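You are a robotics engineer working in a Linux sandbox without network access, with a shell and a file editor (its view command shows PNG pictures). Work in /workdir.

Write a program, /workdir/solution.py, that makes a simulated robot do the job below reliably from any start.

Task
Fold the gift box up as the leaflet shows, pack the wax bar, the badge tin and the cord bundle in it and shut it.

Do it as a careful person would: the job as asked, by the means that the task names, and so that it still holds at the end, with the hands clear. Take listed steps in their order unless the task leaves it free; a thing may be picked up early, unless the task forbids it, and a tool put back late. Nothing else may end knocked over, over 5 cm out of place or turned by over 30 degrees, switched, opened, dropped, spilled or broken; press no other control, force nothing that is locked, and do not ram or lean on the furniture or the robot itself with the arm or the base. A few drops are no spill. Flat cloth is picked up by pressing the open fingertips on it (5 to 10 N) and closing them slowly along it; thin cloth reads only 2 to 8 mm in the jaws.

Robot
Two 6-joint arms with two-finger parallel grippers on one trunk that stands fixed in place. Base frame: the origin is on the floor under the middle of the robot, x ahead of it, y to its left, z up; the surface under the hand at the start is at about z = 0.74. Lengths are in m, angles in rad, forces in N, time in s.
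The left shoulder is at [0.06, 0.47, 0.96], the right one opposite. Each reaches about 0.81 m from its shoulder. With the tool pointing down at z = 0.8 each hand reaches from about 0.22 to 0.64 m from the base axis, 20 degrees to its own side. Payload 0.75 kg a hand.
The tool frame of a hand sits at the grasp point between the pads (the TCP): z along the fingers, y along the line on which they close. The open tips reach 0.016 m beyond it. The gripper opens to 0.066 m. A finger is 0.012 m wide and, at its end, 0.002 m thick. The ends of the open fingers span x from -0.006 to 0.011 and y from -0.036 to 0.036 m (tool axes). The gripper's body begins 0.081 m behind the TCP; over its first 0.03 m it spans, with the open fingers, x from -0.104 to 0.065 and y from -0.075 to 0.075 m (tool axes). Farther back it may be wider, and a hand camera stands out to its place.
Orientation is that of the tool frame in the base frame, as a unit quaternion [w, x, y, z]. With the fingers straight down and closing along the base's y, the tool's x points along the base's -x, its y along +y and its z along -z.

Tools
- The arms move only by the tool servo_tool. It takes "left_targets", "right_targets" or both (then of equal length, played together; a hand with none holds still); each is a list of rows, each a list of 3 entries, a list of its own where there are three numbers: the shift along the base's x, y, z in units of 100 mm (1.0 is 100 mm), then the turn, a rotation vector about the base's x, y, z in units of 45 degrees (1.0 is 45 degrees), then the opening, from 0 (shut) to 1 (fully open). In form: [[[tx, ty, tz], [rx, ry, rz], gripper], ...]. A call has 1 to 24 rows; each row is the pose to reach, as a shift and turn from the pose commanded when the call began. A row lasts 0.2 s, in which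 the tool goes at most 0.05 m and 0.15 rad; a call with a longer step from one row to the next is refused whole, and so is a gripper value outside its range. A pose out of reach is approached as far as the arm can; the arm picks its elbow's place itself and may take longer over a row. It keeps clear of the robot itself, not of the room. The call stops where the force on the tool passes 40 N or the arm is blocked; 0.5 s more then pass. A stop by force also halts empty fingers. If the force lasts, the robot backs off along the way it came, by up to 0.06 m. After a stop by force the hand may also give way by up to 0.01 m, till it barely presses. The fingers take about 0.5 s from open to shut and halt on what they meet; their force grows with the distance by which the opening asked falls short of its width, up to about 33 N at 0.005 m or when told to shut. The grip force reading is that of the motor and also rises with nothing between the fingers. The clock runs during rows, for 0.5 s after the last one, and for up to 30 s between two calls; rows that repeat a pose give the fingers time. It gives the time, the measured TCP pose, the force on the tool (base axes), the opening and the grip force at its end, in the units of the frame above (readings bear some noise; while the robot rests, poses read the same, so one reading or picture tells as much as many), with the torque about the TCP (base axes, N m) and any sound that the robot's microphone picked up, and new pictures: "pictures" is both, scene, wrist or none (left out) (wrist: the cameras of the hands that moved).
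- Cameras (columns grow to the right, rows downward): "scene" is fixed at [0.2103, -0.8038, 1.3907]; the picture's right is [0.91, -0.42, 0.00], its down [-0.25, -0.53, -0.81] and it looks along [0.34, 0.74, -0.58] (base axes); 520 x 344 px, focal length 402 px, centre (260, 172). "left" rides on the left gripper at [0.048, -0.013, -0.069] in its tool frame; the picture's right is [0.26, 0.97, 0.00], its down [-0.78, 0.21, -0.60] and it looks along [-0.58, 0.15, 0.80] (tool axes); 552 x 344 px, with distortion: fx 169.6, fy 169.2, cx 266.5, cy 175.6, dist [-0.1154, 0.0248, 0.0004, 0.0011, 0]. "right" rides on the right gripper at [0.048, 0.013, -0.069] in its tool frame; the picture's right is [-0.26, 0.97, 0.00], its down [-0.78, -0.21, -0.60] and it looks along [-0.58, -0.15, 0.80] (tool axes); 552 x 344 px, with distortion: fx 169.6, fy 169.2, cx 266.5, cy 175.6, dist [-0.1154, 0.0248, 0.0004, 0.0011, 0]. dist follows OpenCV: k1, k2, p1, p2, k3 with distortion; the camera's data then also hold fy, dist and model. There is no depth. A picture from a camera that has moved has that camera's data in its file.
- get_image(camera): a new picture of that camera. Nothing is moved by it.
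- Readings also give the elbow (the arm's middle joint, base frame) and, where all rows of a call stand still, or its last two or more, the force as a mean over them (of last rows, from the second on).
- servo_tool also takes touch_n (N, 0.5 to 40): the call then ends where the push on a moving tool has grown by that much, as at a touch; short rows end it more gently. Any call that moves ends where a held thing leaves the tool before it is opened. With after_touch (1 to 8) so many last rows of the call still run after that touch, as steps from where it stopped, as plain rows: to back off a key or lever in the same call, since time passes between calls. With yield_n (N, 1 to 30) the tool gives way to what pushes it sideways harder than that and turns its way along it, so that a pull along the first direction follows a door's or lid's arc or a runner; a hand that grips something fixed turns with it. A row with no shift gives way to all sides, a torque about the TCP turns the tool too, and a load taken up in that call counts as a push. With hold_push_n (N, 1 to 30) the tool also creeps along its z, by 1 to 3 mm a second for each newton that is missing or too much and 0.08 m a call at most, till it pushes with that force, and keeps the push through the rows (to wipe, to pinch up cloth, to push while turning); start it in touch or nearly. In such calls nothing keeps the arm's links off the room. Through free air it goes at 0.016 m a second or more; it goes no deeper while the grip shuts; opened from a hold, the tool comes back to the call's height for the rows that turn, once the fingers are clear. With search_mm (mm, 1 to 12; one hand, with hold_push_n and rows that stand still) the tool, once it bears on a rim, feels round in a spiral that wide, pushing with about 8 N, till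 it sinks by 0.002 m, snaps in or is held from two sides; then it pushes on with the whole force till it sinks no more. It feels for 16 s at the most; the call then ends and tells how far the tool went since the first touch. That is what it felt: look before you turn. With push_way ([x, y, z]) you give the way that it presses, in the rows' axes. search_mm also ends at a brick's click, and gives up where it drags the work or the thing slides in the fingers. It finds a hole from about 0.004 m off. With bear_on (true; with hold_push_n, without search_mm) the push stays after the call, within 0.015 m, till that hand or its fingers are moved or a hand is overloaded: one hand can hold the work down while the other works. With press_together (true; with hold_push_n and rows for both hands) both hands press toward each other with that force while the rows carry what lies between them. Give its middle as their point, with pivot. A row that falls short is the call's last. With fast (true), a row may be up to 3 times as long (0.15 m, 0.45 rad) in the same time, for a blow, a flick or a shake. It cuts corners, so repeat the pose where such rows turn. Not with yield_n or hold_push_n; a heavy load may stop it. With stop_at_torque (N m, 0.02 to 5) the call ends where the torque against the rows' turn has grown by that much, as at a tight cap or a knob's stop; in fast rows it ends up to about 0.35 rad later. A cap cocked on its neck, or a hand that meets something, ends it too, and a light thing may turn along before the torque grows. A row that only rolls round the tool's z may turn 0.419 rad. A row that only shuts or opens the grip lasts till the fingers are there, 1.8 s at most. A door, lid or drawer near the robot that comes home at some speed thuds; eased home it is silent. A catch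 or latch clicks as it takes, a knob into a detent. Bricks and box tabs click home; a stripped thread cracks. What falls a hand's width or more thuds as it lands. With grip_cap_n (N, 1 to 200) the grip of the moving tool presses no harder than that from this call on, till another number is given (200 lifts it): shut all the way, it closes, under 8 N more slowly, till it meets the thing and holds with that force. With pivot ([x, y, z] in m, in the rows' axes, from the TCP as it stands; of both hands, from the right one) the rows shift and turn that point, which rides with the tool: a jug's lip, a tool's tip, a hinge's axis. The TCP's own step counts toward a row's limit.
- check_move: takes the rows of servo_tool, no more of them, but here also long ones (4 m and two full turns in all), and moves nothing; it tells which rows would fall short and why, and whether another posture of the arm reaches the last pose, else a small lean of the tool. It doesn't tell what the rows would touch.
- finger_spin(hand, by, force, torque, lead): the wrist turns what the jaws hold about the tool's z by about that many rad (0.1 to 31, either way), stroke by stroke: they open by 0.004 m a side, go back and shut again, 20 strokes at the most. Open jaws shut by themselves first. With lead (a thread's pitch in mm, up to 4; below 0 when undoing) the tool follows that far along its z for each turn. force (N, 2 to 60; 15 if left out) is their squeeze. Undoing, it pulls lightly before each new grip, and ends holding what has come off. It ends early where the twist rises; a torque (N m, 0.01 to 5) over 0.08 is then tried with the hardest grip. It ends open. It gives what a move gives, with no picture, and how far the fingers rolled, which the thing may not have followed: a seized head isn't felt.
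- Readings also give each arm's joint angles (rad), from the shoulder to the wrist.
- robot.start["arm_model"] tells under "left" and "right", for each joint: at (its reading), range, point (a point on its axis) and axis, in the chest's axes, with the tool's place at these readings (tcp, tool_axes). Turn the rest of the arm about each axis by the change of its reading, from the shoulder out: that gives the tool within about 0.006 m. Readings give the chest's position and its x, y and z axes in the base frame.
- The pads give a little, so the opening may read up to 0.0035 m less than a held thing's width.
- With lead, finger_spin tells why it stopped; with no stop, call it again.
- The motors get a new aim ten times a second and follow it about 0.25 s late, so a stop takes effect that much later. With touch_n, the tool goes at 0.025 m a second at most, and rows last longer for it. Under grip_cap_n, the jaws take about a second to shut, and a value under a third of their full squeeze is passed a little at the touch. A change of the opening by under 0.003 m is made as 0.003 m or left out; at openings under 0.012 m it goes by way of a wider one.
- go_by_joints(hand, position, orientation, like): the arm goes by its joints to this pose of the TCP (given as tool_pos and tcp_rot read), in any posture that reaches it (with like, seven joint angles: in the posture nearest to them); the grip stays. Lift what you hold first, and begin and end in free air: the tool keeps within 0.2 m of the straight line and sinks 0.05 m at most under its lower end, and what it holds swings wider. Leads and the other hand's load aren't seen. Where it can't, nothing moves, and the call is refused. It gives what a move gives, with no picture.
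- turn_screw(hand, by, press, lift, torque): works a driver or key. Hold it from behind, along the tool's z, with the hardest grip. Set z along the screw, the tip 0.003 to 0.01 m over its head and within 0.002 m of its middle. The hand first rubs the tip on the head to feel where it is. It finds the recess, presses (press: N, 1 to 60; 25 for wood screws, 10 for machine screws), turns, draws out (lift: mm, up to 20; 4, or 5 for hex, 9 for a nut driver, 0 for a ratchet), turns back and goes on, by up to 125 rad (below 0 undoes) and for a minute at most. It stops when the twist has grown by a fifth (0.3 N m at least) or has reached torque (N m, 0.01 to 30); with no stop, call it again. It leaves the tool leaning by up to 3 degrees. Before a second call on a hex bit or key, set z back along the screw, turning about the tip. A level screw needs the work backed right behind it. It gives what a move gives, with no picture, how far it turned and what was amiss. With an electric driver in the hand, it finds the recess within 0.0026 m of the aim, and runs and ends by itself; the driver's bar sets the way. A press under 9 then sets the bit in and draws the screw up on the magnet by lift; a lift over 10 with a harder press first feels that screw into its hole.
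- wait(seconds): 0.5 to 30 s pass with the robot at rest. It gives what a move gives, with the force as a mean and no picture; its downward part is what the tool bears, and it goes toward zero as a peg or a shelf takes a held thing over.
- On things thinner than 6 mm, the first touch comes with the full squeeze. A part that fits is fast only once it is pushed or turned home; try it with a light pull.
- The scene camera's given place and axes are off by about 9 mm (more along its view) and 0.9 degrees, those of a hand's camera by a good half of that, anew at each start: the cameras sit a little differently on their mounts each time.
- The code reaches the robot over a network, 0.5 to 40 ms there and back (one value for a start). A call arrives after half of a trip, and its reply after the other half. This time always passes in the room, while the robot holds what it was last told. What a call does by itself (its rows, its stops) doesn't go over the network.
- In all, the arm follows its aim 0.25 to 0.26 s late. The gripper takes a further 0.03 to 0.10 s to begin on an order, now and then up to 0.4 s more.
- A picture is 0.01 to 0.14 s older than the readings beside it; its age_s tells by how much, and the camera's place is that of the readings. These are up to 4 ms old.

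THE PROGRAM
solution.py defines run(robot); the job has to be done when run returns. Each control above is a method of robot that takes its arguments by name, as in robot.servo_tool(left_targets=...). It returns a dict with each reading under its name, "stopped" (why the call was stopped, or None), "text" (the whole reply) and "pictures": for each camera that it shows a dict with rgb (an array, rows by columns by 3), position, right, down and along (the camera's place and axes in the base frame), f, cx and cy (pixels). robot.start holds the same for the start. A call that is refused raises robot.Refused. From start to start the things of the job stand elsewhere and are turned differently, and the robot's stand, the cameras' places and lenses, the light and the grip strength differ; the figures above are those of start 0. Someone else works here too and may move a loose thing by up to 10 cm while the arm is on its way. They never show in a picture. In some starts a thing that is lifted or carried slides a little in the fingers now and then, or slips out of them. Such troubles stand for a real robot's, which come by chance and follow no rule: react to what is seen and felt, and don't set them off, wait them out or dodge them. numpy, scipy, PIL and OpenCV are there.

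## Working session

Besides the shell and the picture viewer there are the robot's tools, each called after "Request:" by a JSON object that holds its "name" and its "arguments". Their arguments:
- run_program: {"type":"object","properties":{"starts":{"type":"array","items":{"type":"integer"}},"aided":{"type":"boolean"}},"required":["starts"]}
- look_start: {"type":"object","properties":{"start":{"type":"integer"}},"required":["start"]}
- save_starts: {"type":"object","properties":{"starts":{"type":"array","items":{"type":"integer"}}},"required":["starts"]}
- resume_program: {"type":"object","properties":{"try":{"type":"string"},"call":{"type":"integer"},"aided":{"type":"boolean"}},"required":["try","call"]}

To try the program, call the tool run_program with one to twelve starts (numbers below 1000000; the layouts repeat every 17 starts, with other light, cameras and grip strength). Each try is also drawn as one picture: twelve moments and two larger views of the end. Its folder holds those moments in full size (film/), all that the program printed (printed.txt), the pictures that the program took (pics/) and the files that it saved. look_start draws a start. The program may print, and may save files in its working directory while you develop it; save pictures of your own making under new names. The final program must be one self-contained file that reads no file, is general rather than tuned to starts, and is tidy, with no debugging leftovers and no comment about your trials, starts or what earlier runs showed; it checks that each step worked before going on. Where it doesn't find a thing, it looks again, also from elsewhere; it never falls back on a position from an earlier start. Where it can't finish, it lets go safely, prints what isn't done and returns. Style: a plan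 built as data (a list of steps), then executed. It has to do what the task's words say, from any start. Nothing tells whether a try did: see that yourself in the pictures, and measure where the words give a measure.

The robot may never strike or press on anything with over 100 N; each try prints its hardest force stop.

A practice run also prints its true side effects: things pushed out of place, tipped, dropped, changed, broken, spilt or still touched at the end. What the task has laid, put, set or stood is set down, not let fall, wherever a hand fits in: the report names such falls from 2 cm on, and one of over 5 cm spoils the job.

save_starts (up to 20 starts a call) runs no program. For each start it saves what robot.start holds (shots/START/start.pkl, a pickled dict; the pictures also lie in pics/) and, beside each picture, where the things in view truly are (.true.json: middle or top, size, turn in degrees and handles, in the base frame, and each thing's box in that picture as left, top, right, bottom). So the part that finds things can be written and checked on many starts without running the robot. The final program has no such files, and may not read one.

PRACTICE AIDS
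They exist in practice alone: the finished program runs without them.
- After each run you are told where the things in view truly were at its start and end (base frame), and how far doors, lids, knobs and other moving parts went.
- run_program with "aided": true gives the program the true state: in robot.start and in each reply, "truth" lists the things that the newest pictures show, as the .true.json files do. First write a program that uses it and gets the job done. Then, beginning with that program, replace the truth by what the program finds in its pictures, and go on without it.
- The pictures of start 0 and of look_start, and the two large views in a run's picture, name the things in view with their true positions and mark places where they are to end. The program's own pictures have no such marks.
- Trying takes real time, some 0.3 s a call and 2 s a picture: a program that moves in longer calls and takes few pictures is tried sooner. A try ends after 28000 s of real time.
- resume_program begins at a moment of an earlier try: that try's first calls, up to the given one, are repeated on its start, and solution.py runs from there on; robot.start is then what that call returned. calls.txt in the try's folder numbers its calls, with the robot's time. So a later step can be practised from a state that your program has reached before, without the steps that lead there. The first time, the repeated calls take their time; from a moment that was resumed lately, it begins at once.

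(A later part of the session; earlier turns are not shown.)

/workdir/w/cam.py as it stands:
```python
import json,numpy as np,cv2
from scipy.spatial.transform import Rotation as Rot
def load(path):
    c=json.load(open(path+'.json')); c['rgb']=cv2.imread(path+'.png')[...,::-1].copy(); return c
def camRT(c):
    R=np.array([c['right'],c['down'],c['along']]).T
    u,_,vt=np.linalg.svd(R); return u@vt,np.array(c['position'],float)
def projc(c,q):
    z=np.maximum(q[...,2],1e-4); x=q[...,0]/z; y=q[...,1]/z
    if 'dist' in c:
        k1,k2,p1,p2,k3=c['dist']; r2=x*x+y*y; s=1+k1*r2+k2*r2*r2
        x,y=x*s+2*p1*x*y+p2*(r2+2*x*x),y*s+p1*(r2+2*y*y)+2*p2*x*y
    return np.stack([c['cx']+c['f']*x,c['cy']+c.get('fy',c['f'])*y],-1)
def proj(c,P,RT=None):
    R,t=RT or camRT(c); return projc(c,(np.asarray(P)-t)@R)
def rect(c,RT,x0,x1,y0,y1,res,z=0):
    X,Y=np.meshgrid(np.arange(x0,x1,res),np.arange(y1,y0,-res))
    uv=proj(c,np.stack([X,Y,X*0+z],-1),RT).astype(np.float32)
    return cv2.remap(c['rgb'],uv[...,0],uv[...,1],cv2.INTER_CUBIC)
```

```bash
cd /workdir && cat src/h_job*; cat exp/f2.py exp/f4.py exp/f5.py
```

```text
    def hold_down(self, arm, y, force):
        """Set a hand's open fingertips on the blank's middle line, its camera toward the tray, and bear on them."""
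        def on_card(height):
            return self.box @ grip_pose((0, y, CARD + height), np.sign(-y) * -X)
        arm.travel(on_card(70), OPEN, 90)
        self.look(arm)
        arm.follow(Stop(on_card(25)), Stop(on_card(6)))
        arm.press(on_card(0), force)

    def lift_off(self, arm, height=80):
        arm.follow(Stop(push=NO_PUSH), Stop(raised(arm.aim, height)))

    def turn_ear(self, arm, ear):
        """Pinch an ear from above and swing it inward, long enough for its crease to set."""
        sx, sy = np.sign(PANELS[ear].point[:2])

        def pinch(roll, angle, height=0, out=0):
            hinge = vec(sx * HALF_W, sy * EAR_Y, 0)
            grip = grip_pose(hinge + (sx * out, sy * 36, 30 + height), X, 0, roll)
            return self.box @ turn_about(hinge, Z, sx * sy * angle) @ grip
        rest = self.angles[ear]
        angles = np.linspace(rest, 143, 9)
        roll = self.easiest(arm, (0, 180), lambda r: [pinch(r, a) for a in angles])
        arm.travel(pinch(roll, rest, 50), 40, 80)
        self.doubt(ear)
        self.look(arm)
        before, rest = self.box, self.angles[ear]
        angles = np.linspace(rest, 143, 9)
        arm.follow(Stop(pinch(roll, rest, 30, 5)), Stop(pinch(roll, rest, 0, 3)), speed=12)
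        arm.follow(Stop(pinch(roll, rest), 0), Stop(), Stop(), grip_cap_n=200)
        held = 0.5 < arm.opening < 9
        if held:
            arm.follow(*(Stop(pinch(roll, a)) for a in angles[1:]), turn=3.2)
            arm.wait(8)
            held = 0.5 < arm.opening < 9
            arm.follow(*(Stop(pinch(roll, a)) for a in np.linspace(143, 84, 4)[1:]))
        arm.follow(Stop(opening=26), Stop(), Stop(raised(arm.aim, 55)))
        self.estimate.expect_box(before, 4, 3)
        if held:
            self.estimate.expect_crease(ear, set_of(143), 5)
        self.look(arm, 'both')
        if held:
            slip = sx * sy * wrap(yaw_of(self.box) - yaw_of(before))
            self.estimate.expect_crease(ear, min(self.angles[ear], set_of(143 - slip)), 3)

    def tuck_ears(self, end):
        """Swing both ears of the back or the front inward while the other hand holds the blank."""
        arm, holder, spot = (self.right, self.left, -160) if end == 'back' else (self.left, self.right, 210)
        ears = [ear for ear in (end + ' ear+', end + ' ear-') if self.angles[ear] < 68]
        self.bring_box(MIDDLE)
        self.park(arm)
        self.hold_down(holder, spot, 16)
        for ear in ears * 2:
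            if self.angles[ear] < 68:
                self.turn_ear(arm, ear)
        self.lift_off(holder)
        if min(self.angles[ear] for ear in ears) < 68:
            raise Trouble(f'the {end} ears do not stay in')

    # ------------------------------------------------------------ the front wall

    @property
    def front(self):
        """The front wall's angle, and how far the rim and the inner wall are curled over together."""
        return self.angles['front'], self.angles['rim'] + self.angles['inner']

    def expect_front(self, front, curl, spread):
        self.estimate.expect_crease('front', front, spread if front else 1)
        self.estimate.expect_crease('rim', curl / 2, 2)
        self.estimate.expect_crease('inner', curl / 2, spread)

    def raise_front(self, arm, flap):
        """Pinch the inner wall and stand the front wall up with it."""
        def pinch(front, curl):
            return self.box @ grip_pose(inner_wall(front, curl, 48 - depth), Y, front + curl - 90, flap.roll)
        front, curl = self.front
        first = max(front + curl, 45)
        edge, along = inner_wall(front, curl, 48), vec(0, -cosd(first + 5), sind(first + 5))
        depth = min((edge[2] - 4) / along[2], 24)
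        tip = edge - depth * along
        entry = [self.box @ grip_pose(point, Y, first - 90, flap.roll, -22) for point in
                 (edge + (0, -12, 35), (0, edge[1] - 8, tip[2]), tip)]
        arm.follow(Stop(entry[0], 44))
        arm.follow(*map(Stop, entry[1:]), speed=8)
        arm.follow(Stop(pinch(front, first - front), 14), Stop(opening=0), Stop(), Stop(), speed=4)
        held = 0.5 < arm.opening < 9
        if held:
            for a, b in ((front, max(front, 25)), (max(front, 25), 60), (60, 90)):
                arm.follow(*(Stop(pinch(angle, 45 - angle / 5), push=-5 * Z) for angle in np.linspace(a, b, 4)[1:]), turn=2.0)
            arm.wait(10)
            arm.follow(Stop(pinch(72, 22), push=NO_PUSH), Stop(pinch(55, 18)))
            self.expect_front(set_of(90), 16, 7)
        arm.follow(Stop(opening=40), Stop(), Stop(raised(arm.aim, 50)))

    def roll_over(self, arm, flap):
        """Roll the inner wall over the ears with one fingertip, and squeeze it home against the other."""
        def stop(front, curl, off=0, load=1):
            tip = inner_wall(front, curl, 38, CARD / 2 + off)
            lean = np.interp(curl, (70, 172), (32, 0))
            span = (tip[1] + HALF_D + CARD / 2) / cosd(lean)
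            opening = min(span + np.interp(curl, (60, 100, 140), (40, 0, -3)), OPEN) if curl > 60 else OPEN
            normal = unit(inner_wall(front, curl, 38, 0) - tip)
            push = np.interp(front + curl, (75, 125, 180, 230, 270), (0, 6, 7, 3, 0)) * normal
            push -= np.interp(curl, (90, 140), (0, 8)) * Z
            return Stop(self.box @ grip_pose(tip, Y, -lean, flap.roll, opening / 2 + 1), opening, load * push)
        front, curl = self.front
        start = stop(front, curl, 14)
        arm.travel(raised(start.pose, 30), OPEN, 110)
        arm.follow(start, speed=10)
        path = [(front, curl)] + [(90, angle) for angle in range(30, 181, 15) if angle > curl + 5]
        for a, b in zip(path, path[1:]):
            arm.follow(*(stop(*state) for state in np.linspace(a, b, 4)), speed=2.0)
            chain(self, arm)
        latch(self, arm)
        arm.follow(Stop(opening=14), Stop(), Stop())
        arm.follow(*(stop(90, angle, 2, 0) for angle in range(165, 89, -15)), speed=5)
        arm.follow(Stop(raised(arm.aim, 50), OPEN))
        self.expect_front(90, 180, 2)
        snap(self, arm)

    def start_front(self):
        """Lift the inner wall's edge off the table."""
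        arm = self.left
        self.make_way(arm)
        flap = self.easiest(arm, [Flap('inner', roll) for roll in (0, 180)], lambda f: [self.box @ f.pinch(24, a) for a in (130, 90, 45)])
        for _ in range(5):
            self.look_at_flap(arm, flap)
            if sum(self.front) > 11:
                return
            reached = self.pry(arm, flap, 0, (11, 19, 27, 35, 42))
            self.estimate.expect_box(self.box, 6, 2)
            self.expect_front(0, 2 * set_of(reached / 2), 7)
        raise Trouble('the inner wall does not come up')

    # ------------------------------------------------------------ the things to pack

    def spot(self, item, pictures):
        """Note where the pictures show an item best; gives by how much its outline missed."""
        found = [item.locate(picture, self.estimate.camera(picture)) for picture in pictures]
        found = [(miss + 3 * (picture.name == 'scene'), place) for picture, (place, miss) in zip(pictures, found)]
        miss, place = min(found, key=lambda fit: fit[0])
        if miss < 30:
            self.places[item.name] = place
        return miss

    def search_for(self, item):
        """Look for an item from high above the table, with one hand after the other."""
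        for side, x, y in (('left', 420, 250), ('left', 420, 80), ('right', 420, -110), ('right', 420, -330)):
            arm = self.arms[side]
            self.make_way(arm)
            arm.travel(grip_pose((x, y, TABLE_Z + 190), Y), OPEN, 150)
            if self.spot(item, arm.pictures('both')) < 12:
                return
        raise Trouble(f'the {item.name} is not to be seen')

    def sight(self, arm, item):
        """Hover over an item till the hand's camera shows it whole; False if it lies out of this hand's reach."""
        for attempt in range(5):
            before = self.places[item.name]
            if distance(arm, before) > LEANING_REACH:
                return False
            arm.travel(stretched(arm, before[:3, 3] + (85 + 15 * attempt) * Z), OPEN, 85)
            miss = self.spot(item, arm.pictures('both' if attempt else 'wrist'))
            if miss < 3 + attempt and np.linalg.norm((self.places[item.name] - before)[:3, 3]) < 40:
                return True
            if miss >= 30 and attempt:
                self.search_for(item)
                self.make_way(arm)
        raise Trouble(f'the {item.name} is not to be made out')

    def drag_item(self, arm, item, goal):
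        """Slide an item with the shut fingertips pressed on its top."""
        start = self.places[item.name][:3, 3]
        path = [start + t * (vec(*goal, TABLE_Z) - start) for t in np.linspace(0, 1, 6)]
        arm.follow(Stop(stretched(arm, start + 50 * Z), 0), Stop(stretched(arm, start + 26 * Z)))
        arm.press(stretched(arm, start + 19 * Z), 9)
        arm.follow(*(Stop(stretched(arm, point + 19 * Z)) for point in path), speed=10, turn=2.5)
        arm.follow(Stop(arm.tool, push=NO_PUSH), Stop(raised(arm.tool, 60)))
        self.places[item.name] = flat_pose(*tip_of(arm.tool)[:2], yaw_of(self.places[item.name]))

    def draw_near(self, item):
        """Get an item under the left hand, within its reach from straight above."""
        for _ in range(7):
            place = self.places[item.name]
            far = distance(self.left, place) > max(distance(self.right, place), LEANING_REACH - 30)
            arm = self.right if far else self.left
            self.make_way(arm)
            if not self.sight(arm, item):
                continue
            if arm is self.left and distance(arm, self.places[item.name]) < UPRIGHT_REACH:
                return
            self.drag_item(arm, item, nearer(self.places[item.name], far))
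        raise Trouble(f'the {item.name} stays out of reach')

    def pick(self, item):
        """Take an item up with the left hand."""
        arm = self.left
        for _ in range(4):
            self.draw_near(item)
            grips = [self.places[item.name] @ pose(rot(Z, turn)) @ ITEM_GRIP for turn in range(0, 360, item.symmetry)]
            grip = self.easiest(arm, grips, lambda tool: [raised(tool, 60), tool])
            arm.travel(raised(grip, 60), OPEN, 60)
            if self.spot(item, arm.pictures()) > 7:
                continue
            grips = [self.places[item.name] @ pose(rot(Z, turn)) @ ITEM_GRIP for turn in range(0, 360, item.symmetry)]
            seen = min(grips, key=lambda tool: np.linalg.norm(rotvec(tool @ inv(grip))))
            if np.linalg.norm((seen - grip)[:3, 3]) > 25 or np.linalg.norm(rotvec(seen @ inv(grip))) > 30:
                continue
            arm.follow(Stop(raised(seen, 30)), Stop(seen), speed=9)
            if tip_of(arm.tool)[2] < tip_of(seen)[2] + 6:
                arm.follow(Stop(opening=0), Stop(), grip_cap_n=20)
                if self.holds(item):
                    return
            arm.follow(Stop(opening=OPEN), Stop(), Stop(raised(arm.aim, 70)))
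        raise Trouble(f'the {item.name} could not be taken up')

    def holds(self, item):
        return abs(self.left.opening + 1.5 - item.width) < 6 and self.left.grip > 6

    def set_down(self, item, place):
        """Carry the held item to a place, lower it and let go; False if it left the fingers on the way."""
        arm = self.left
        grips = [place @ pose(rot(Z, turn)) @ ITEM_GRIP for turn in (0, 180)]
        grip = self.easiest(arm, grips, lambda tool: [raised(tool, 60), tool])
        arm.travel(raised(grip, 30), None, 34)
        kept = self.holds(item)
        if kept:
            arm.follow(Stop(raised(grip, 6)), Stop(grip, push=-2 * Z), speed=6)
            self.places[item.name] = place
        arm.follow(Stop(opening=item.width + 12), Stop(), Stop(raised(arm.aim, 70), push=NO_PUSH))
        return kept

    def find_items(self):
        for item in ITEMS:
            if self.spot(item, self.first) >= 12:
                self.search_for(item)

    def clear_away(self):
        """Move the items to the left, out of the way of the folding and within the left hand's reach."""
        for item in sorted(ITEMS, key=lambda item: distance(self.left, self.places[item.name])):
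            others = [self.places[other.name] for other in ITEMS if other is not item]
            taken = [place[:2, 3] for place in others]
            taken += [nearer(place, False) for place in others if UPRIGHT_REACH < distance(self.left, place) < LEANING_REACH]
            slot = max(SLOTS, key=lambda xy: min(np.linalg.norm(np.subtract(taken, xy), axis=1).min(), 100))
            for _ in range(4):
                self.pick(item)
                if self.set_down(item, flat_pose(*slot, 90)):
                    break
            else:
                raise Trouble(f'the {item.name} keeps slipping')
def s_raise(j):
    flap=Flap('inner',0); flap=j.easiest(j.left,[Flap('inner',r) for r in (0,180)],lambda f:[j.box@f.pinch(24,a) for a in (130,90,45)]); j.roll=flap.roll
    j.hold_down(j.right,215,20); j.look_at_flap(j.left,flap); j.raise_front(j.left,flap); j.look(j.left,'both')
def s_roll(j): j.roll_over(j.left,Flap('inner',j.roll)); j.lift_off(j.right); j.look(j.right,'both')
STEPS=[('find',lambda j:(j.find_box(),j.find_items())),('park',lambda j:j.park(j.left)),
 ('side1',lambda j:j.fold('side'+j.near,88.5,157)),
 ('side2',lambda j:j.fold('side'+j.far,88.5,157,150,165)),
 ('clear',lambda j:j.clear_away()),
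 ('middle',lambda j:j.bring_box(MIDDLE)),
 ('backears',lambda j:j.tuck_ears('back')),
 ('startfront',lambda j:j.start_front()),
 ('frontears',lambda j:j.tuck_ears('front')),
 ('raise',s_raise),('roll',s_roll),
]
def run(robot): dev_run(robot,STEPS,3000)
def latch(j,arm):
    arm.follow(Stop(opening=0), Stop(), Stop(), Stop(), grip_cap_n=200); arm.wait(1)
    arm.follow(Stop(push=-25*Z),Stop(),Stop()); arm.wait(2)
    for cap in (18,14,11,8,6):
        arm.follow(Stop(),Stop(),Stop(),grip_cap_n=cap); arm.wait(1)
    snap(j,arm)
    arm.follow(Stop(push=NO_PUSH),Stop(),grip_cap_n=200)
def s_roll(j): j.roll_over(j.left,Flap('inner',j.roll))
STEPS=[('roll',s_roll)]
def run(robot): D.fine=.4; dev_run(robot,STEPS,3000)
def s_off(j):
    j.estimate.lock(LATCHED)
    for n in ('back','lid','flap','wing+','wing-'): j.estimate.expect_crease(n,0,.1)
    j.lift_off(j.right); j.park(j.left); j.look(j.right,'both')
STEPS=[('off',s_off),
 ('wing1',lambda j:j.fold('wing-',87,156,180)),
 ('flap',lambda j:j.fold('flap',96,167,180)),
 ('wing2',lambda j:j.fold('wing+',87,156,180)),
]
def run(robot): dev_run(robot,STEPS,3000)
```

```bash
cd /workdir && cat src/c_cam* src/d_kin* src/e_track* src/e_zitems*
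```

```text
# ---------------------------------------------------------------- pictures

class Picture:
    """A camera picture with its lens, and the colour planes that the fits use."""

    def __init__(self, name, data, joints=None):
        self.name, self.joints = name, joints
        self.rgb = np.asarray(data['rgb'])
        self.size = vec(*self.rgb.shape[1::-1])
        self.focal = vec(data['f'], data.get('fy', data['f']))
        self.centre = vec(data['cx'], data['cy'])
        self.dist = vec(*data.get('dist', (0, 0, 0, 0, 0)))
        axes = orthonormal(np.array([data['right'], data['down'], data['along']], float).T)
        self.read_pose = pose(axes, 1000 * vec(*data['position']))
        smooth = cv2.GaussianBlur(self.rgb.astype(np.float32), (0, 0), 0.7) + 8
        self.value = smooth.max(2) - 8
        robot = smooth[(self.value > 15) & (self.value < max(60, np.percentile(self.value, 3)))]
        self.colour = smooth / np.median(robot / robot[:, 1:2], 0)  # white balance on the robot's grey
        red, blue = self.colour[..., 0], self.colour[..., 2]
        warmth = np.log(red / blue)
        self.card = np.clip((warmth - 0.08) / 0.08, 0, 1) * (self.value > 35)
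        self.table = np.clip((-warmth - 0.08) / 0.08, 0, 1) * (self.value > 35)
        self.lit = 1.0 * (self.value > 0.4 * np.percentile(self.value, 70))
        self.bluish = blue - 0.72 * red

    def project(self, points):
        """Pixels of points given in the camera's frame."""
        xy = points[..., :2] / np.maximum(points[..., 2:], 1.0)
        x, y = xy[..., 0], xy[..., 1]
        k1, k2, p1, p2, k3 = self.dist
        r2 = x * x + y * y
        gain = 1 + r2 * (k1 + r2 * (k2 + r2 * k3))
        bent = np.stack([x * gain + 2 * p1 * x * y + p2 * (r2 + 2 * x * x),
                         y * gain + p1 * (r2 + 2 * y * y) + 2 * p2 * x * y], -1)
        return self.centre + self.focal * bent

    def rays(self, pixels):
        """Rays through pixels, in the camera's frame."""
        K = np.array([[self.focal[0], 0, self.centre[0]], [0, self.focal[1], self.centre[1]], [0, 0, 1]])
        flat = np.asarray(pixels, float).reshape(-1, 1, 2)
        stop = (cv2.TERM_CRITERIA_COUNT, 30, 0)
        xy = cv2.undistortPointsIter(flat, K, self.dist, None, None, stop)[:, 0]
        return np.c_[xy, np.ones(len(xy))]

    def shows(self, points, margin=3.0):
        """Which points, given in the camera's frame, lie in the field of view."""
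        pixels = self.project(points)
        ahead = np.linalg.norm(points[..., :2], axis=-1) < 3 * points[..., 2] - 30
        return ahead & np.all((pixels > margin) & (pixels < self.size - 1 - margin), -1)


def sample(plane, pixels, order=1):
    return map_coordinates(plane, [pixels[..., 1], pixels[..., 0]], order=order, mode='nearest')


def gauss_newton(residual, start, prior, spread, rounds=3, soft=0.6):
    """Robust least squares with a normal prior; gives the solution and its covariance."""
    x = np.array(start, float)
    for _ in range(rounds):
        r = residual(x)
        J = np.stack([(residual(x + 0.01 * e) - r) / 0.01 for e in np.eye(len(x))], 1)
        weight = 1 / (1 + (r / soft) ** 2)
        H = (J.T * weight) @ J + np.diag(1 / spread ** 2)
        x -= np.linalg.solve(H, (J.T * weight) @ r + (x - prior) / spread ** 2)
    return x, np.linalg.inv(H)


# ---------------------------------------------------------------- hand and eye

TIP = vec(2.5, 0, 16.0)


def nominal_mount(side):
    s = 1 if side == 'right' else -1
    axes = np.array([[-0.256 * s, 0.9666, 0], [-0.775, -0.2055 * s, -0.598], [-0.578, -0.1535 * s, 0.802]])
    return pose(orthonormal(axes.T), (48.0, 12.6 * s, -69.5))


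def finger_outline(width):
    """Points on the fingertips' outline as the hand camera sees it, and their tangents (tool frame)."""
    near, far = vec(7.3, 0, 16), vec(-2.3, 0, 16)
    strut, pad = vec(0.209, 0.413, -1), vec(-0.346, 0.091, -1)
    lines = [(near + 2.2 * Y, strut, np.arange(3, 26, 2.0), 1),
             (near, far - near, vec(0.25, 0.4, 0.6, 0.75), -1),
             (far, pad, np.arange(3, 36, 3.0), -1)]
    points = np.vstack([start + np.outer(ts, way) for start, way, ts, _ in lines]) + width / 2 * Y
    tangents = np.vstack([np.tile(sign * way, (len(ts), 1)) for _, way, ts, sign in lines])
    return np.vstack([points, points * (1, -1, 1)]), unit(np.vstack([tangents, tangents * (-1, 1, -1)]))


def fit_mount(side, shots):
    """The camera's pose in the tool frame, from (picture, opening) pairs that show the fingertips."""
    nominal = nominal_mount(side)

    def mount(x):
        return pose(rot(x[:3]) @ nominal[:3, :3], nominal[:3, 3] + x[3:])

    def look(x, picture, width):
        points, tangents = finger_outline(width)
        back = inv(mount(x))
        uv = picture.project(apply(back, points))
        way = unit(picture.project(apply(back, points + 0.1 * tangents)) - uv)
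        return uv, way[:, ::-1] * (1, -1)

    x = np.zeros(6)
    for reach in (24, 16, 10, 6, 4, 2):
        offsets = np.arange(-reach, reach + 0.01, 0.25)
        found = []
        for picture, width in shots:
            uv, normal = look(x, picture, width)
            n = normal[:, None]
            grid = uv[:, None] + n * offsets[:, None]
            inside, outside = sample(picture.value, grid - n), sample(picture.value, grid + n)
            score = (outside - inside) * (sample(picture.value, grid - 2.5 * n) < 90)
            found.append((uv + normal * offsets[score.argmax(1), None], normal, score.max(1) > 15))

        def residual(x):
            return np.concatenate([np.sum((look(x, *shot)[0] - uv) * normal, 1)[good] / 0.3
                                   for shot, (uv, normal, good) in zip(shots, found)])

        x, _ = gauss_newton(residual, x, np.zeros(6), vec(0.5, 0.5, 0.5, 4, 4, 5), soft=max(reach / 1.5, 1.5))
    fitted = np.sum(abs(residual(x)) < 3) / sum(len(good) for _, _, good in found)
    return mount(x), fitted


# ---------------------------------------------------------------- arm kinematics

UPPER_ARM, ELBOW_OFFSET, FOREARM, HAND = 305.8, 11.23, 300.0, 199.7
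JOINT_RANGE = np.degrees([[-3.05, 3.05], [-1.815, 1.2217], [0.035, 3.1], [-3.05, 3.05], [-1.83, 2.199], [-3.05, 3.05]])

STIFFNESS = vec(250, 330, 250, 60, 65, 40)  # N m / rad
FRICTION = vec(0.23, 0.67, 0.48, 0.17, 0.13, 0.31)  # by so much a moving joint trails its command
SAG = np.array([[0, 0, 0], [0.86, 0.6, 0.2], [0, 0.57, 0], [0, 0, 0.41], [0, 0, 0.36], [0, 0, 0]])  # per level link


def shoulder_of(side):
    return vec(60, 470 if side == 'left' else -470, 960)


def joints_for(side, tool, near=None):
    """Joint angles for a tool pose (the wrist posture nearest to `near`), or None out of reach."""
    wrist = tool[:3, 3] - HAND * tool[:3, 2] - shoulder_of(side)
    distance = np.linalg.norm(wrist)
    if distance >= UPPER_ARM + FOREARM:
        return None
    bend = np.degrees(np.arccos((distance ** 2 - UPPER_ARM ** 2 - FOREARM ** 2) / (2 * UPPER_ARM * FOREARM)))
    inner = np.degrees(np.arcsin(FOREARM * np.sin(np.radians(bend)) / distance))
    q1 = np.degrees(np.arctan2(wrist[1], wrist[0]))
    q2 = np.degrees(np.arccos(wrist[2] / distance)) - inner - ELBOW_OFFSET
    q3 = bend + ELBOW_OFFSET
    R = (rot(Z, q1) @ rot(Y, q2 + q3)).T @ tool[:3, :3]
    q4, q5, q6 = np.degrees([np.arctan2(R[1, 2], R[0, 2]), np.arccos(np.clip(R[2, 2], -1, 1)),
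                             np.arctan2(R[2, 1], -R[2, 0])])
    s = -1 if side == 'left' else 1
    options = [vec(s * q1, q2, q3, s * q4, q5, s * q6), vec(s * q1, q2, q3, s * q4 + 180, -q5, s * q6 + 180)]
    if near is None:
        return options[0]
    options = [near + wrap(q - near) for q in options]
    return min(options, key=lambda q: np.abs(q - near).sum())


def joint_margin(q):
    return -90.0 if q is None else np.min(np.minimum(q - JOINT_RANGE[:, 0], JOINT_RANGE[:, 1] - q))


def arm_links(side, q):
    """At these joint angles: each joint's axis, a point on each axis, and the tool's pose."""
    s = -1 if side == 'left' else 1
    swing = rot(Z, s * q[0])
    forearm = swing @ rot(Y, q[1] + q[2])
    bent = forearm @ rot(Z, s * q[3]) @ rot(Y, q[4])
    shoulder = shoulder_of(side)
    elbow = shoulder + UPPER_ARM * (swing @ rot(Y, q[1] + ELBOW_OFFSET))[:, 2]
    wrist = elbow + FOREARM * forearm[:, 2]
    axes = np.array([s * Z, swing[:, 1], swing[:, 1], s * forearm[:, 2], bent[:, 1], s * bent[:, 2]])
    points = np.array([shoulder, shoulder, elbow, wrist, wrist, wrist])
    return axes, points, pose(bent @ rot(Z, s * q[5]), wrist + HAND * bent[:, 2])


def tool_at(side, q):
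    return arm_links(side, q)[2]


def give(side, q, push):
    """How far the joints give way under the arm's weight and a push of the fingertips (N)."""
    axes, points, tool = arm_links(side, q)
    links = unit(np.array([points[2] - points[1], points[3] - points[2], tool[:3, 2]]))
    sag = np.sum(SAG * (axes @ np.cross(links, -Z).T), 1)
    torque = np.sum(axes * np.cross((apply(tool, TIP) - points) / 1000, push), 1)
    return sag - np.degrees(torque / STIFFNESS)
# ---------------------------------------------------------------- tracking the box

class Outline:
    """Where a camera (posed in the box frame) should see card against the bare table."""

    def __init__(self, picture, camera, box, angles, chosen=slice(None)):
        poses = panel_poses(angles)
        stack = np.array(list(poses.values()))[EDGE_PANEL[chosen]]
        R, eye, back = stack[:, :3, :3], camera[:3, 3], inv(camera)
        middle = np.einsum('nij,nj->ni', R, EDGE_POINT[chosen]) + stack[:, :3, 3]
        outward = np.einsum('nij,nj->ni', R, EDGE_NORMAL[chosen])
        tangent = np.cross(R[:, :, 2], outward)
        across = unit(np.cross(tangent, middle - eye))
        across *= np.where(np.sum(across * outward, 1) < 0, -1, 1)[:, None]
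        face = R[:, :, 2] * np.sign(np.sum(across * R[:, :, 2], 1))[:, None]
        self.points = middle + CARD / 2 * np.where(EDGE_CREASED[chosen, None], across, face)
        self.moves = EDGE_MOVES[chosen]
        self.picture, self.back, self.poses = picture, back, poses
        self.pixels = self.project(self.points)
        way = (self.project(self.points + 0.1 * tangent) - self.pixels) / 0.1
        self.weight = np.minimum(np.linalg.norm(way, axis=1) / 0.8, 1) if picture.name != 'scene' else np.ones(len(way))
        self.normal = unit(way)[:, ::-1] * (1, -1)
        self.normal *= np.sign(np.sum(self.normal * (self.project(self.points + across) - self.pixels), 1))[:, None]
        rays = middle - eye
        far = np.linalg.norm(rays, axis=1)
        behind = apply(box, eye + rays * eye[2] / np.maximum(-rays[:, 2:], 1e-3))
        self.free = picture.shows(apply(back, self.points), 4) & (far > 70) & (abs(behind[:, :2] - TABLE_MIDDLE) < TABLE_HALF).all(1)
        pixel = far[:, None] / picture.focal[0]
        for gap in (0.5 + 1.5 * pixel, 0.5 + 4 * pixel):
            self.free &= np.isinf(first_hit(poses, eye, self.points + across * gap))

    def project(self, points):
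        return self.picture.project(apply(self.back, points))

    def agreement(self, gap=3.0):
        """For each point, from 1 (card inside and table outside) to -1 (the picture contradicts it)."""
        inside, outside = self.pixels - gap * self.normal, self.pixels + gap * self.normal
        card, table, lit = self.picture.card, self.picture.table, self.picture.lit
        wrong = np.maximum(sample(table, inside) * sample(lit, inside), sample(card, outside) * sample(lit, outside))
        return self.free * self.weight * (sample(card, inside) * sample(table, outside) - wrong)

    def match(self, reach):
        """How far along its normal each point's edge lies in the picture, and where one was found."""
        offsets = np.arange(-np.max(reach), np.max(reach) + 0.01, 0.5)
        n = self.normal[:, None]
        grid = self.pixels[:, None] + n * offsets[:, None]
        picture = self.picture
        step = sample(picture.bluish, grid + n) - sample(picture.bluish, grid - n)
        score = step * (sample(picture.card, grid - 3 * n) > 0.5) * (sample(picture.table, grid + 3 * n) > 0.5)
        score *= abs(offsets) <= np.reshape(reach, (-1, 1))
        best = np.argmax(score * (1 - 0.4 * abs(offsets) / offsets[-1]), 1)
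        near = np.maximum(score - 0.6 * score.max(1, keepdims=True), 0) * (abs(offsets - offsets[best, None]) < 1.6)
        return near @ offsets / np.maximum(near.sum(1), 1e-6), self.free & (score.max(1) > 8) & (near.sum(1) > 0)

    def slopes(self):
        """Pixels along the normals for a turn and a shift of the whole box, and for a turn of each crease."""
        pull = np.stack([np.sum((self.project(self.points + 0.01 * e) - self.pixels) * self.normal, 1) / 0.01
                         for e in np.eye(3)], 1)
        columns = []
        for name in CREASES:
            panel, T = PANELS[name], self.poses[name]
            columns.append(np.cross(self.points - apply(T, panel.point), pull) @ (T[:3, :3] @ panel.axis))
        return np.hstack([np.radians(np.cross(self.points, pull)), pull, np.radians(np.array(columns).T) * self.moves])


class Estimate:
    """A Kalman filter over the box's place, its creases, and the errors of the joints and cameras."""

    JOINTS = {'left': slice(4, 10), 'right': slice(10, 16)}
    CAMERAS = {'scene': slice(16, 22), 'left': slice(22, 28), 'right': slice(28, 34)}
    FOLDS = slice(34, None)
    JITTER = vec(0.15, 0.15, 0.15, 0.5, 0.5, 0.5)
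    locked = ()

    def __init__(self, mounts):
        self.mounts = mounts
        self.x = np.r_[0, 0, 0, TABLE_Z, np.zeros(30 + len(CREASES))]
        joints, hand = (0.3, 0.5, 0.5, 1.5, 1.8, 1.8), (0.4, 0.4, 0.4, 0.3, 0.3, 0.3)
        spread = np.r_[20, 20, 5, 1.5, joints, joints, 0.7, 0.7, 0.7, 7, 7, 7, hand, hand, [0.1] * len(CREASES)]
        self.P = np.diag(spread ** 2)

    @property
    def box(self):
        return flat_pose(*self.x[:4])

    @property
    def angles(self):
        return dict(zip(CREASES, self.x[self.FOLDS]))

    @property
    def loose(self):
        """The bent creases that nothing holds."""
        return [name for name, angle in self.angles.items() if abs(angle) > 5 and name not in self.locked]

    def offsets(self, side):
        return self.x[self.JOINTS[side]]

    def spread(self, crease):
        i = self.FOLDS.start + CREASES.index(crease)
        return np.sqrt(self.P[i, i])

    def reset(self, i, value, spread):
        self.x[i] = value
        self.P[i, :] = self.P[:, i] = 0
        self.P[i, i] = spread ** 2

    def expect_box(self, box, shift, turn):
        for i, (value, spread) in enumerate(((box[0, 3], shift), (box[1, 3], shift), (yaw_of(box), turn))):
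            self.reset(i, value, spread)

    def expect_crease(self, crease, angle, spread):
        self.reset(self.FOLDS.start + CREASES.index(crease), angle, spread)

    def lock(self, angles):
        self.locked = (*self.locked, *angles)
        for crease, angle in angles.items():
            self.expect_crease(crease, angle, 0.1)

    def loosen(self):
        """Allow for small moves of the box, its bent creases and the joints since the last look."""
        joints = [0.03, 0.04, 0.04, 0.12, 0.12, 0.12]
        creases = [0.3 * (name in self.loose) for name in CREASES]
        self.P += np.diag(np.r_[0.8, 0.8, 0.25, 0, joints, joints, np.zeros(18), creases] ** 2)

    def camera(self, picture, x=None):
        """The true pose of the camera that took a picture."""
        x = self.x if x is None else x
        error = x[self.CAMERAS[picture.name]]
        if picture.name == 'scene':
            return pose(rot(error[:3]) @ picture.read_pose[:3, :3], picture.read_pose[:3, 3] + error[3:])
        tool = tool_at(picture.name, picture.joints + x[self.JOINTS[picture.name]])
        R = rot(error[:3])
        return tool @ pose(R, TIP - R @ TIP + error[3:]) @ self.mounts[picture.name]

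    def view(self, picture, u):
        """The camera's pose in the box frame; u is the state followed by this one picture's own error."""
        return inv(flat_pose(*u[:4])) @ self.camera(picture, u) @ pose(rot(u[-6:-3]), u[-3:])

    def outline(self, picture, u, chosen=slice(None)):
        return Outline(picture, self.view(picture, u), flat_pose(*u[:4]), dict(zip(CREASES, u[self.FOLDS])), chosen)

    def slopes(self, picture, u, outline):
        """Pixels along the outline's normals for a change of each entry of u."""
        H = np.zeros((6 + len(CREASES), len(u)))
        H[6:, self.FOLDS.start:-6] = np.eye(len(CREASES))
        here = self.view(picture, u)
        used = np.r_[0:4, self.JOINTS.get(picture.name, slice(0, 0)), self.CAMERAS[picture.name], -6:0]
        for i in used:
            move = here @ inv(self.view(picture, u + 0.01 * np.eye(len(u))[i]))
            H[:6, i] = np.r_[rotvec(move), move[:3, 3]] / 0.01
        return outline.slopes() @ H

    def scan(self, picture, u, crease, spread):
        """The angle of a doubtful crease at which the outline agrees best with the picture."""
        i = self.FOLDS.start + CREASES.index(crease)
        chosen = EDGE_MOVES[:, CREASES.index(crease)]
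        angles = np.arange(max(u[i] - 4 * spread, -60 if 'ear' in crease else 0), u[i] + 3 * spread, 2.0)
        scores = [self.outline(picture, u + (a - u[i]) * np.eye(len(u))[i], chosen).agreement().sum()
                  - 0.5 * ((a - u[i]) / spread) ** 2 for a in angles]
        return angles[np.argmax(scores)] if max(scores) > 3 else u[i]

    def fit(self, picture):
        """The state that explains a picture best, its covariance, and how many outline points agree and disagree."""
        prior = np.r_[self.x, np.zeros(6)]
        P = block_diag(self.P, np.diag(self.JITTER ** 2))
        known, u = np.linalg.inv(P), prior.copy()
        doubtful = [name for name in CREASES if self.spread(name) > 6]
        firm = ~EDGE_MOVES[:, [CREASES.index(name) for name in doubtful]].any(1)
        for turn, limit in enumerate((40, 26, 14, 7, 4, 5, 3, 2.5)):
            if turn == 5:
                for name in doubtful:
                    u[self.FOLDS.start + CREASES.index(name)] = self.scan(picture, u, name, self.spread(name))
            outline = self.outline(picture, u)
            J = self.slopes(picture, u, outline)
            reach = np.minimum(2.5 + 3.5 * np.sqrt(np.sum((J @ P) * J, 1)), limit)
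            gaps, found = outline.match(reach)
            found &= firm | (turn >= 5)
            J, gaps, step = J[found], gaps[found], np.zeros(len(u))
            for soft in (max(limit / 2, 1.0), max(limit / 4, 0.8), max(limit / 6, 0.6)):
                weight = outline.weight[found] / (1 + ((gaps - J @ step) / soft) ** 2) / 1.2 ** 2
                information = known + (J.T * weight) @ J
                step = np.linalg.solve(information, (J.T * weight) @ gaps + known @ (prior - u))
            u += step
        agreement = self.outline(picture, u).agreement()
        surprise = (u - prior) @ known @ (u - prior)
        return u[:-6], np.linalg.inv(information)[:-6, :-6], agreement.clip(0).sum(), -agreement.clip(None, 0).sum(), surprise

    def update(self, picture):
        """Take a picture in if it shows the box about where it is thought to be; gives how well it agrees."""
        x, P, right, wrong, surprise = self.fit(picture)
        score = right - 3 * wrong - 10 - 5 * max(surprise - 60, 0)
        if score > 0:
            self.x, self.P = x, P
        return score if score > 0 or wrong > 15 or surprise > 60 else 0

    def search(self, pictures, shift, turn):
        """Places within so much of the expected one, best first, where the box would cover card and no table."""
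        points = card_points(self.angles, 9)[::8]
        steps = np.arange(-shift, shift + 1, 14.0)
        shifts = np.array([(dx, dy, 0) for dx in steps for dy in steps])
        views = [(p, inv(self.camera(p)), p.card - 1.5 * p.table) for p in pictures]
        found = []
        for yaw in self.x[2] + np.arange(-turn, turn + 1, 6.0):
            places = apply(flat_pose(*self.x[:2], yaw, self.x[3]), points) + shifts[:, None]
            score = np.zeros(len(shifts))
            for picture, back, plane in views:
                seen = apply(back, places)
                score += np.sum(sample(plane, picture.project(seen), 0) * picture.shows(seen, 0), 1)
            found.append((score.max(), *(self.x[:2] + shifts[score.argmax(), :2]), yaw))
        return [flat_pose(*place) for _, *place in sorted(found, reverse=True)[:4]]


# ---------------------------------------------------------------- the things to pack

def corners(xs, ys, zs):
    return [(x, y, z) for x in xs for y in ys for z in zs]


def ring(count):
    angles = np.arange(count) * 2 * np.pi / count
    return np.c_[np.cos(angles), np.sin(angles)]


class Item:
    """A thing to pack, known by a colour; `hull` spans its part of that colour, with x along its length."""

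    def __init__(self, name, length, width, hull, shows):
        self.name, self.length, self.width, self.hull, self.shows = name, length, width, np.array(hull, float), shows
        self.symmetry = 180 if length > width else 30

    def patch(self, picture, camera):
        """The pixels of the largest patch of this colour on the table, or None."""
        red, _, blue = np.moveaxis(np.log(picture.colour / picture.colour[..., 1:2]), -1, 0)
        cast = np.median((blue - red)[picture.table > 0.9]) if picture.table.max() > 0.9 else 0.35
        mask = self.shows(red, blue, cast) & (picture.value > 45)
        pixels = np.argwhere(cv2.morphologyEx(mask.astype(np.uint8), cv2.MORPH_OPEN, np.ones((2, 2))))[:, ::-1] - 0.5
        if len(pixels) < 12:
            return None
        rays = picture.rays(pixels) @ camera[:3, :3].T
        depth = (TABLE_Z + 15 - camera[2, 3]) / np.minimum(rays[:, 2], -1e-3)
        spots = (camera[:3, 3] + depth[:, None] * rays)[:, :2]
        on_table = np.all((spots > (170, -650)) & (spots < (800, 450)), 1)
        area = on_table * (depth / picture.focal[0]) ** 2
        some = spots[::len(spots) // 200 + 1]
        near = np.linalg.norm(some[:, None] - spots, axis=2) < self.length
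        chosen = near[np.argmax(near @ area)] & on_table
        if area[chosen].sum() < 150 or chosen.sum() < 12:
            return None
        return pixels[chosen], spots[chosen].mean(0)

    def locate(self, picture, camera, floor=TABLE_Z):
        """The thing's pose from one picture and by how many mm its outline misses."""
        patch = self.patch(picture, camera)
        if patch is None:
            return None, np.inf
        pixels, middle = patch
        ways = ring(24).T
        reach = np.max(pixels @ ways, 0) + 0.4
        pixel = np.linalg.norm(camera[:3, 3] - (*middle, floor)) / picture.focal[0]

        def residual(x):
            return np.max(picture.project(apply(inv(camera) @ flat_pose(*x, floor), self.hull)) @ ways, 0) - reach
        starts = [vec(*middle, yaw) for yaw in (0, 45, 90, 135)]
        fits = [gauss_newton(residual, x, x, vec(50, 50, 90), 6, 3.0)[0] for x in starts]
        best = min(fits, key=lambda x: np.abs(residual(x)).mean())
        return flat_pose(*best, floor), np.abs(residual(best)).mean() * pixel


BAR = Item('wax bar', 85, 40, corners((-42.5, 42.5), (-20, 20), (0, 19)),
           lambda red, blue, cast: (red > 0.02) & (blue > 0.22))
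TIN = Item('badge tin', 50, 50, [(*(25 * way), z) for way in ring(24) for z in (12, 19)],
           lambda red, blue, cast: (red < -0.1) & (blue - red > cast + 0.14))
CORD = Item('cord bundle', 80, 45, corners((-28, 28), (-22.5, 22.5), (6, 12)) + corners((-28, 28), (-17, 17), (1, 17)),
            lambda red, blue, cast: red > 0.45)
ITEMS = (BAR, TIN, CORD)
```

```bash
cd /workdir && cat exp/devkit.py w/lg.sh w/ed.py w/show.py; wc -l w/dry.py; ls runs | tail -15; ls start0/pics
```

```text
import pickle,signal,sys,copy,traceback,time
np.set_printoptions(precision=1,suppress=True,linewidth=220)
def _too_long(*a): raise TimeoutError('watchdog')
SH={'back wall':'back','right back ear':'back ear+','left back ear':'back ear-','lid':'lid','right side':'side+','left side':'side-','right lid wing':'wing+','left lid wing':'wing-','front wall':'front','right front ear':'front ear+','left front ear':'front ear-','wall top':'rim','inner wall':'inner','lid flap':'flap'}
AB=lambda n: n.replace('front ear','fe').replace('back ear','be').replace('side','s').replace('wing','w')
class Spy:
    def __init__(s,r,n=0): s.r=r; s.start=r.start; s.n=n; s.ang={}; s.T={}; s.Bt=None; s.t=0; s.last={}; s.note(r.start); s.Refused=getattr(r,'Refused',Exception)
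    def note(s,r):
        s.last=r; s.t=r.get('t',s.t); T={t['name']:t for t in r.get('truth',[])}; s.T.update(T)
        s.ang.update({SH[n[9:]]:t['now'] for n,t in T.items() if n[9:] in SH})
        if 'gift box' in T: b=T['gift box']; s.Bt=flat_pose(b['centre'][0]*1e3,b['centre'][1]*1e3,b['yaw']); s.tilt=b['tilt']; s.bz=b['centre'][2]*1e3-741.5
    def __getattr__(s,k):
        f=getattr(s.r,k)
        def g(**a):
            s.n+=1
            if s.n>3000: raise TimeoutError('too many calls')
            r=f(**a); s.note(r); return r
        return g
D=type('D',(),{})(); D.log=[]; D.verbose=1; D.fine=.9; D.shown={}; D.depth=0
def _truth():
    sp=D.spy
    if sp.Bt is None: return ''
    ch={n:a for n,a in sp.ang.items() if abs(a-D.shown.get(n,0))>D.fine}; D.shown.update(ch)
    return f"| {sp.Bt[0,3]:.0f},{sp.Bt[1,3]:.0f},{yaw_of(sp.Bt):.0f}"+(f" tilt{sp.tilt} z{sp.bz:.0f}" if sp.tilt or abs(sp.bz)>1.2 else '')+' '+' '.join(f"{AB(n)}={a:.{1 if D.fine<.5 else 0}f}" for n,a in ch.items())
def _caller():
    f=sys._getframe(2); names=[]
    while f and not isinstance(f.f_locals.get('self',f.f_locals.get('j')),Job):
        names.append(f.f_code.co_name); f=f.f_back
    return (f"{f.f_code.co_name}." if f else '')+(names[-1] if names else '')
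def _show(arm,tag):
    B=inv(arm.estimate.box); T=B@arm.tool; w=arm.opening; r=D.spy.last
    extra=[l[:90] for l in r.get('text','').split('\n') if l and not l.startswith(('t:','left_','right_','chest','truth','right joints','left joints','stops so far'))]
    e=apply(B,tip_of(arm.tool))-apply(B,tip_of(arm.aim)); F=B[:3,:3]@arm.force
    print(f"#{D.spy.n} {D.spy.t:.0f}s {tag} {arm.side[0]} [{' '.join('%.0f'%v for v in tip_of(T))}] L{np.degrees(np.arccos(min(1,-T[2,2]))):.0f} e[{' '.join('%.1f'%v for v in e)}] F[{' '.join('%.0f'%v for v in F)}]{(' M[%.1f %.1f]'%tuple((B[:3,:3]@arm.moment)[:2])) if D.fine<.3 else ''} w{w:.1f}/{arm.grip:.0f}",_truth(),*extra)
_send,_wait,_update=Arm.send,Arm.wait,Estimate.update
def send(self,*a,**k):
    tag=_caller(); D.depth+=1
    try: r=_send(self,*a,**k)
    except Trouble: D.depth==1 and _show(self,tag+' HALT'); raise
    finally: D.depth-=1
    if k.get('pictures','none')=='none' and not D.depth: _show(self,tag)
    return r
def wait(self,seconds): _wait(self,seconds); _show(self,'wait')
def update(self,p):
    x0,P0=self.x.copy(),self.P.copy(); f=self.fit(p); keep=self.fit; self.fit=lambda p: f
    try: ok=_update(self,p)
    finally: del self.fit
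    _keep(p,x0,P0,self)
    ang=' '.join(f"{AB(n)}={a:.0f}({D.spy.ang.get(n,0):.0f})" for n,a in self.angles.items() if abs(a-x0[34+CREASES.index(n)])>1 or abs(a-D.spy.ang.get(n,a))>3)
    err='' if D.spy.Bt is None else wrap(self.x[:3]-(*D.spy.Bt[:2,3],yaw_of(D.spy.Bt)))
    print(f"#{D.spy.n} look {p.name[0]} {f[2]:.0f}/{f[3]:.0f}/{f[4]:.0f}{'' if ok>0 else ' REJECTED' if ok else ' blind'} moved{wrap(self.x[:3]-x0[:3])} err{err} {ang}")
    return ok
def _keep(p,x0,P0,est):
    name=f'my_{D.spy.n:03d}_{p.name}.png'
    if not D.dry: cv2.imwrite(name,p.rgb[...,::-1])
    D.log.append(dict(n=D.spy.n,file=name,name=p.name,joints=p.joints,data={k:v for k,v in p._data.items() if k!='rgb'},x0=x0,P0=P0,x=est.x.copy(),P=est.P.copy(),mounts=est.mounts,ang=dict(D.spy.ang),Bt=D.spy.Bt,T=copy.deepcopy(D.spy.T)))
_pic=Picture.__init__
def pic_init(self,name,data,joints=None): _pic(self,name,data,joints); self._data=data
Arm.send,Arm.wait,Estimate.update,Picture.__init__=send,wait,update,pic_init
_spot=Job.spot
def spot(self,item,pictures):
    m=_spot(self,item,pictures); t=D.spy.T.get(item.name); P=self.places.get(item.name)
    if pictures is not getattr(self,'first',None):
        for p in pictures: _keep(p,self.estimate.x.copy(),self.estimate.P.copy(),self.estimate)
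    print(f"#{D.spy.n} spot {item.name[:3]} miss {m:.1f}",'' if P is None else f"at {P[0,3]:.0f},{P[1,3]:.0f},{wrap(yaw_of(P),180):.0f}",'' if not t else f"true {t['centre'][0]*1e3:.0f},{t['centre'][1]*1e3:.0f},{wrap(t['yaw'],180):.0f} z{t['centre'][2]*1e3:.0f} tilt{t['tilt']}")
    return m
Job.spot=spot
def snap(job,arm,which='both'):
    for p in arm.pictures(which): _keep(p,job.estimate.x.copy(),job.estimate.P.copy(),job.estimate)
    print(f'#{D.spy.n} snap',_truth())
def freeze(job):
    def flat(o):
        if isinstance(o,Arm): return ('ARM',o.side)
        if isinstance(o,dict): return {k:flat(v) for k,v in o.items()}
        if hasattr(o,'__dict__') and type(o).__name__ in globals(): return ('OBJ',type(o).__name__,flat(o.__dict__))
        if isinstance(o,list): return [flat(v) for v in o]
        return o
    return pickle.dumps(dict(job=flat({k:v for k,v in job.__dict__.items() if k not in('robot','arms','estimate','first')}),est=job.estimate.__dict__,
        arms={s:{k:v for k,v in a.__dict__.items() if k not in('robot','estimate')} for s,a in job.arms.items()},n=D.spy.n,ang=D.spy.ang))
def thaw(state,robot):
    d=pickle.loads(state); job=Job.__new__(Job); job.robot=D.spy=Spy(robot,d['n']); D.spy.ang={**d['ang'],**D.spy.ang}; D.shown=dict(D.spy.ang)
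    job.estimate=Estimate.__new__(Estimate); job.estimate.__dict__=d['est']; job.arms={}
    for s,v in d['arms'].items():
        a=job.arms[s]=Arm.__new__(Arm); a.__dict__=v; a.robot=job.robot; a.estimate=job.estimate
    def un(o):
        if isinstance(o,tuple) and o and isinstance(o[0],str) and o[0]=='ARM': return job.arms[o[1]]
        if isinstance(o,tuple) and o and isinstance(o[0],str) and o[0]=='OBJ': x=globals()[o[1]].__new__(globals()[o[1]]); x.__dict__=un(o[2]); return x
        if isinstance(o,dict): return {k:un(v) for k,v in o.items()}
        if isinstance(o,list): return [un(v) for v in o]
        return o
    job.__dict__.update(un(d['job'])); return job
def dev_run(robot,steps,real=3600):
    """steps: list of (name, function of the job)"""
    signal.signal(signal.SIGALRM,_too_long); signal.alarm(real); signal.signal(signal.SIGVTALRM,_too_long); signal.setitimer(signal.ITIMER_VIRTUAL,900)
    import io,builtins; D.out=io.StringIO(); keep=sys.stdout
    if type(robot).__name__!='Fake': sys.stdout=D.out
    D.dry=type(robot).__name__=='Fake'; states={}; t0=time.time()
    if STATE: job=thaw(STATE,robot); steps=steps[[n for n,_ in steps].index(FROM):]
    else: D.spy=Spy(robot); job=Job(D.spy)
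    if D.dry: robot.attach(job)
    try:
        for name,f in steps:
            states[name]=(D.spy.n,freeze(job)); print(f'== {name} at call {D.spy.n}'); f(job)
        states['END']=(D.spy.n,freeze(job))
    except Exception as e: print('FAILED',repr(e)[:150],[(f.name,f.lineno) for f in traceback.extract_tb(e.__traceback__)][1:])
    finally:
        signal.alarm(0)
        if not D.dry: pickle.dump(D.log,open('log.pkl','wb')); pickle.dump(states,open('states.pkl','wb'))
        print('END call',D.spy.n,f'real {time.time()-t0:.0f}s',' '.join(f"{AB(n)}={a:.0f}" for n,a in D.spy.ang.items()))
        sys.stdout=keep
        if not D.dry: open('log.txt','w').write(D.out.getvalue()); print(''.join(D.out.getvalue().splitlines(True)[-2:]))
def chain(j,arm):
    if D.dry: return
    T=inv(j.box)@arm.tool; tips=[apply(T,TIP+s*arm.opening/2*Y) for s in (1,-1)]; tips.sort(key=lambda p:p[1]); P=panel_poses(D.spy.ang)
    a=apply(inv(P['inner']),tips[1]); b=apply(inv(P['front']),tips[0])
    print(f"   inner r {-a[1]-INNER_Y:.0f} off {-a[2]:.1f}  outer r {-b[1]-HALF_D:.0f} off {-b[2]:.1f}  front {D.spy.ang['front']:.0f} curl {D.spy.ang['rim']+D.spy.ang['inner']:.0f}")
#!/bin/bash
# lg.sh RUN START [from-step] [grep -v pattern]
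f=$(ls -d /workdir/runs/$(printf %03d $1)_start$2*)/log.txt
sed -n "/== ${3:-}/,\$p" $f | grep -Ev "${4:-^$}" | sed 's/\.follow//' | cut -c1-170
def edit(path):
    global s,P
    P='/workdir/'+path; s=open(P).read()
def save(): open(P,'w').write(s)
def swap(start,end,new):
    global s
    a=s.index(start); b=s.index(end,a) if end else len(s); s=s[:a]+new+s[b:]; save()
def rep(a,b):
    global s
    assert a in s,a
    s=s.replace(a,b); save()
# show.py RUN cols scale 12r 13s ...   pictures with the fitted model
exec(open('/workdir/w/dev.py').read())
log=loadlog(sys.argv[1]); ims=[]
for a in sys.argv[4:]:
    for e in log:
        if e['n']==int(a[:-1]) and e['name'][0]==a[-1]:
            im=drawfit(estimate_of(e),e['pic'],float(sys.argv[3])); cv2.putText(im,a,(4,14),0,.5,(0,255,255),1); ims.append(im); break
grid(ims,int(sys.argv[2]))
44 w/dry.py
029_start13
029_start2
029_start7
030_start7
031_start7
032_start3
032_start7
033_start3
033_start7
034_start3
035_start3
036_start3
037_start3
038_start3
039_start3
000_left.json
000_left.png
000_right.json
000_right.png
000_scene.json
000_scene.png
```

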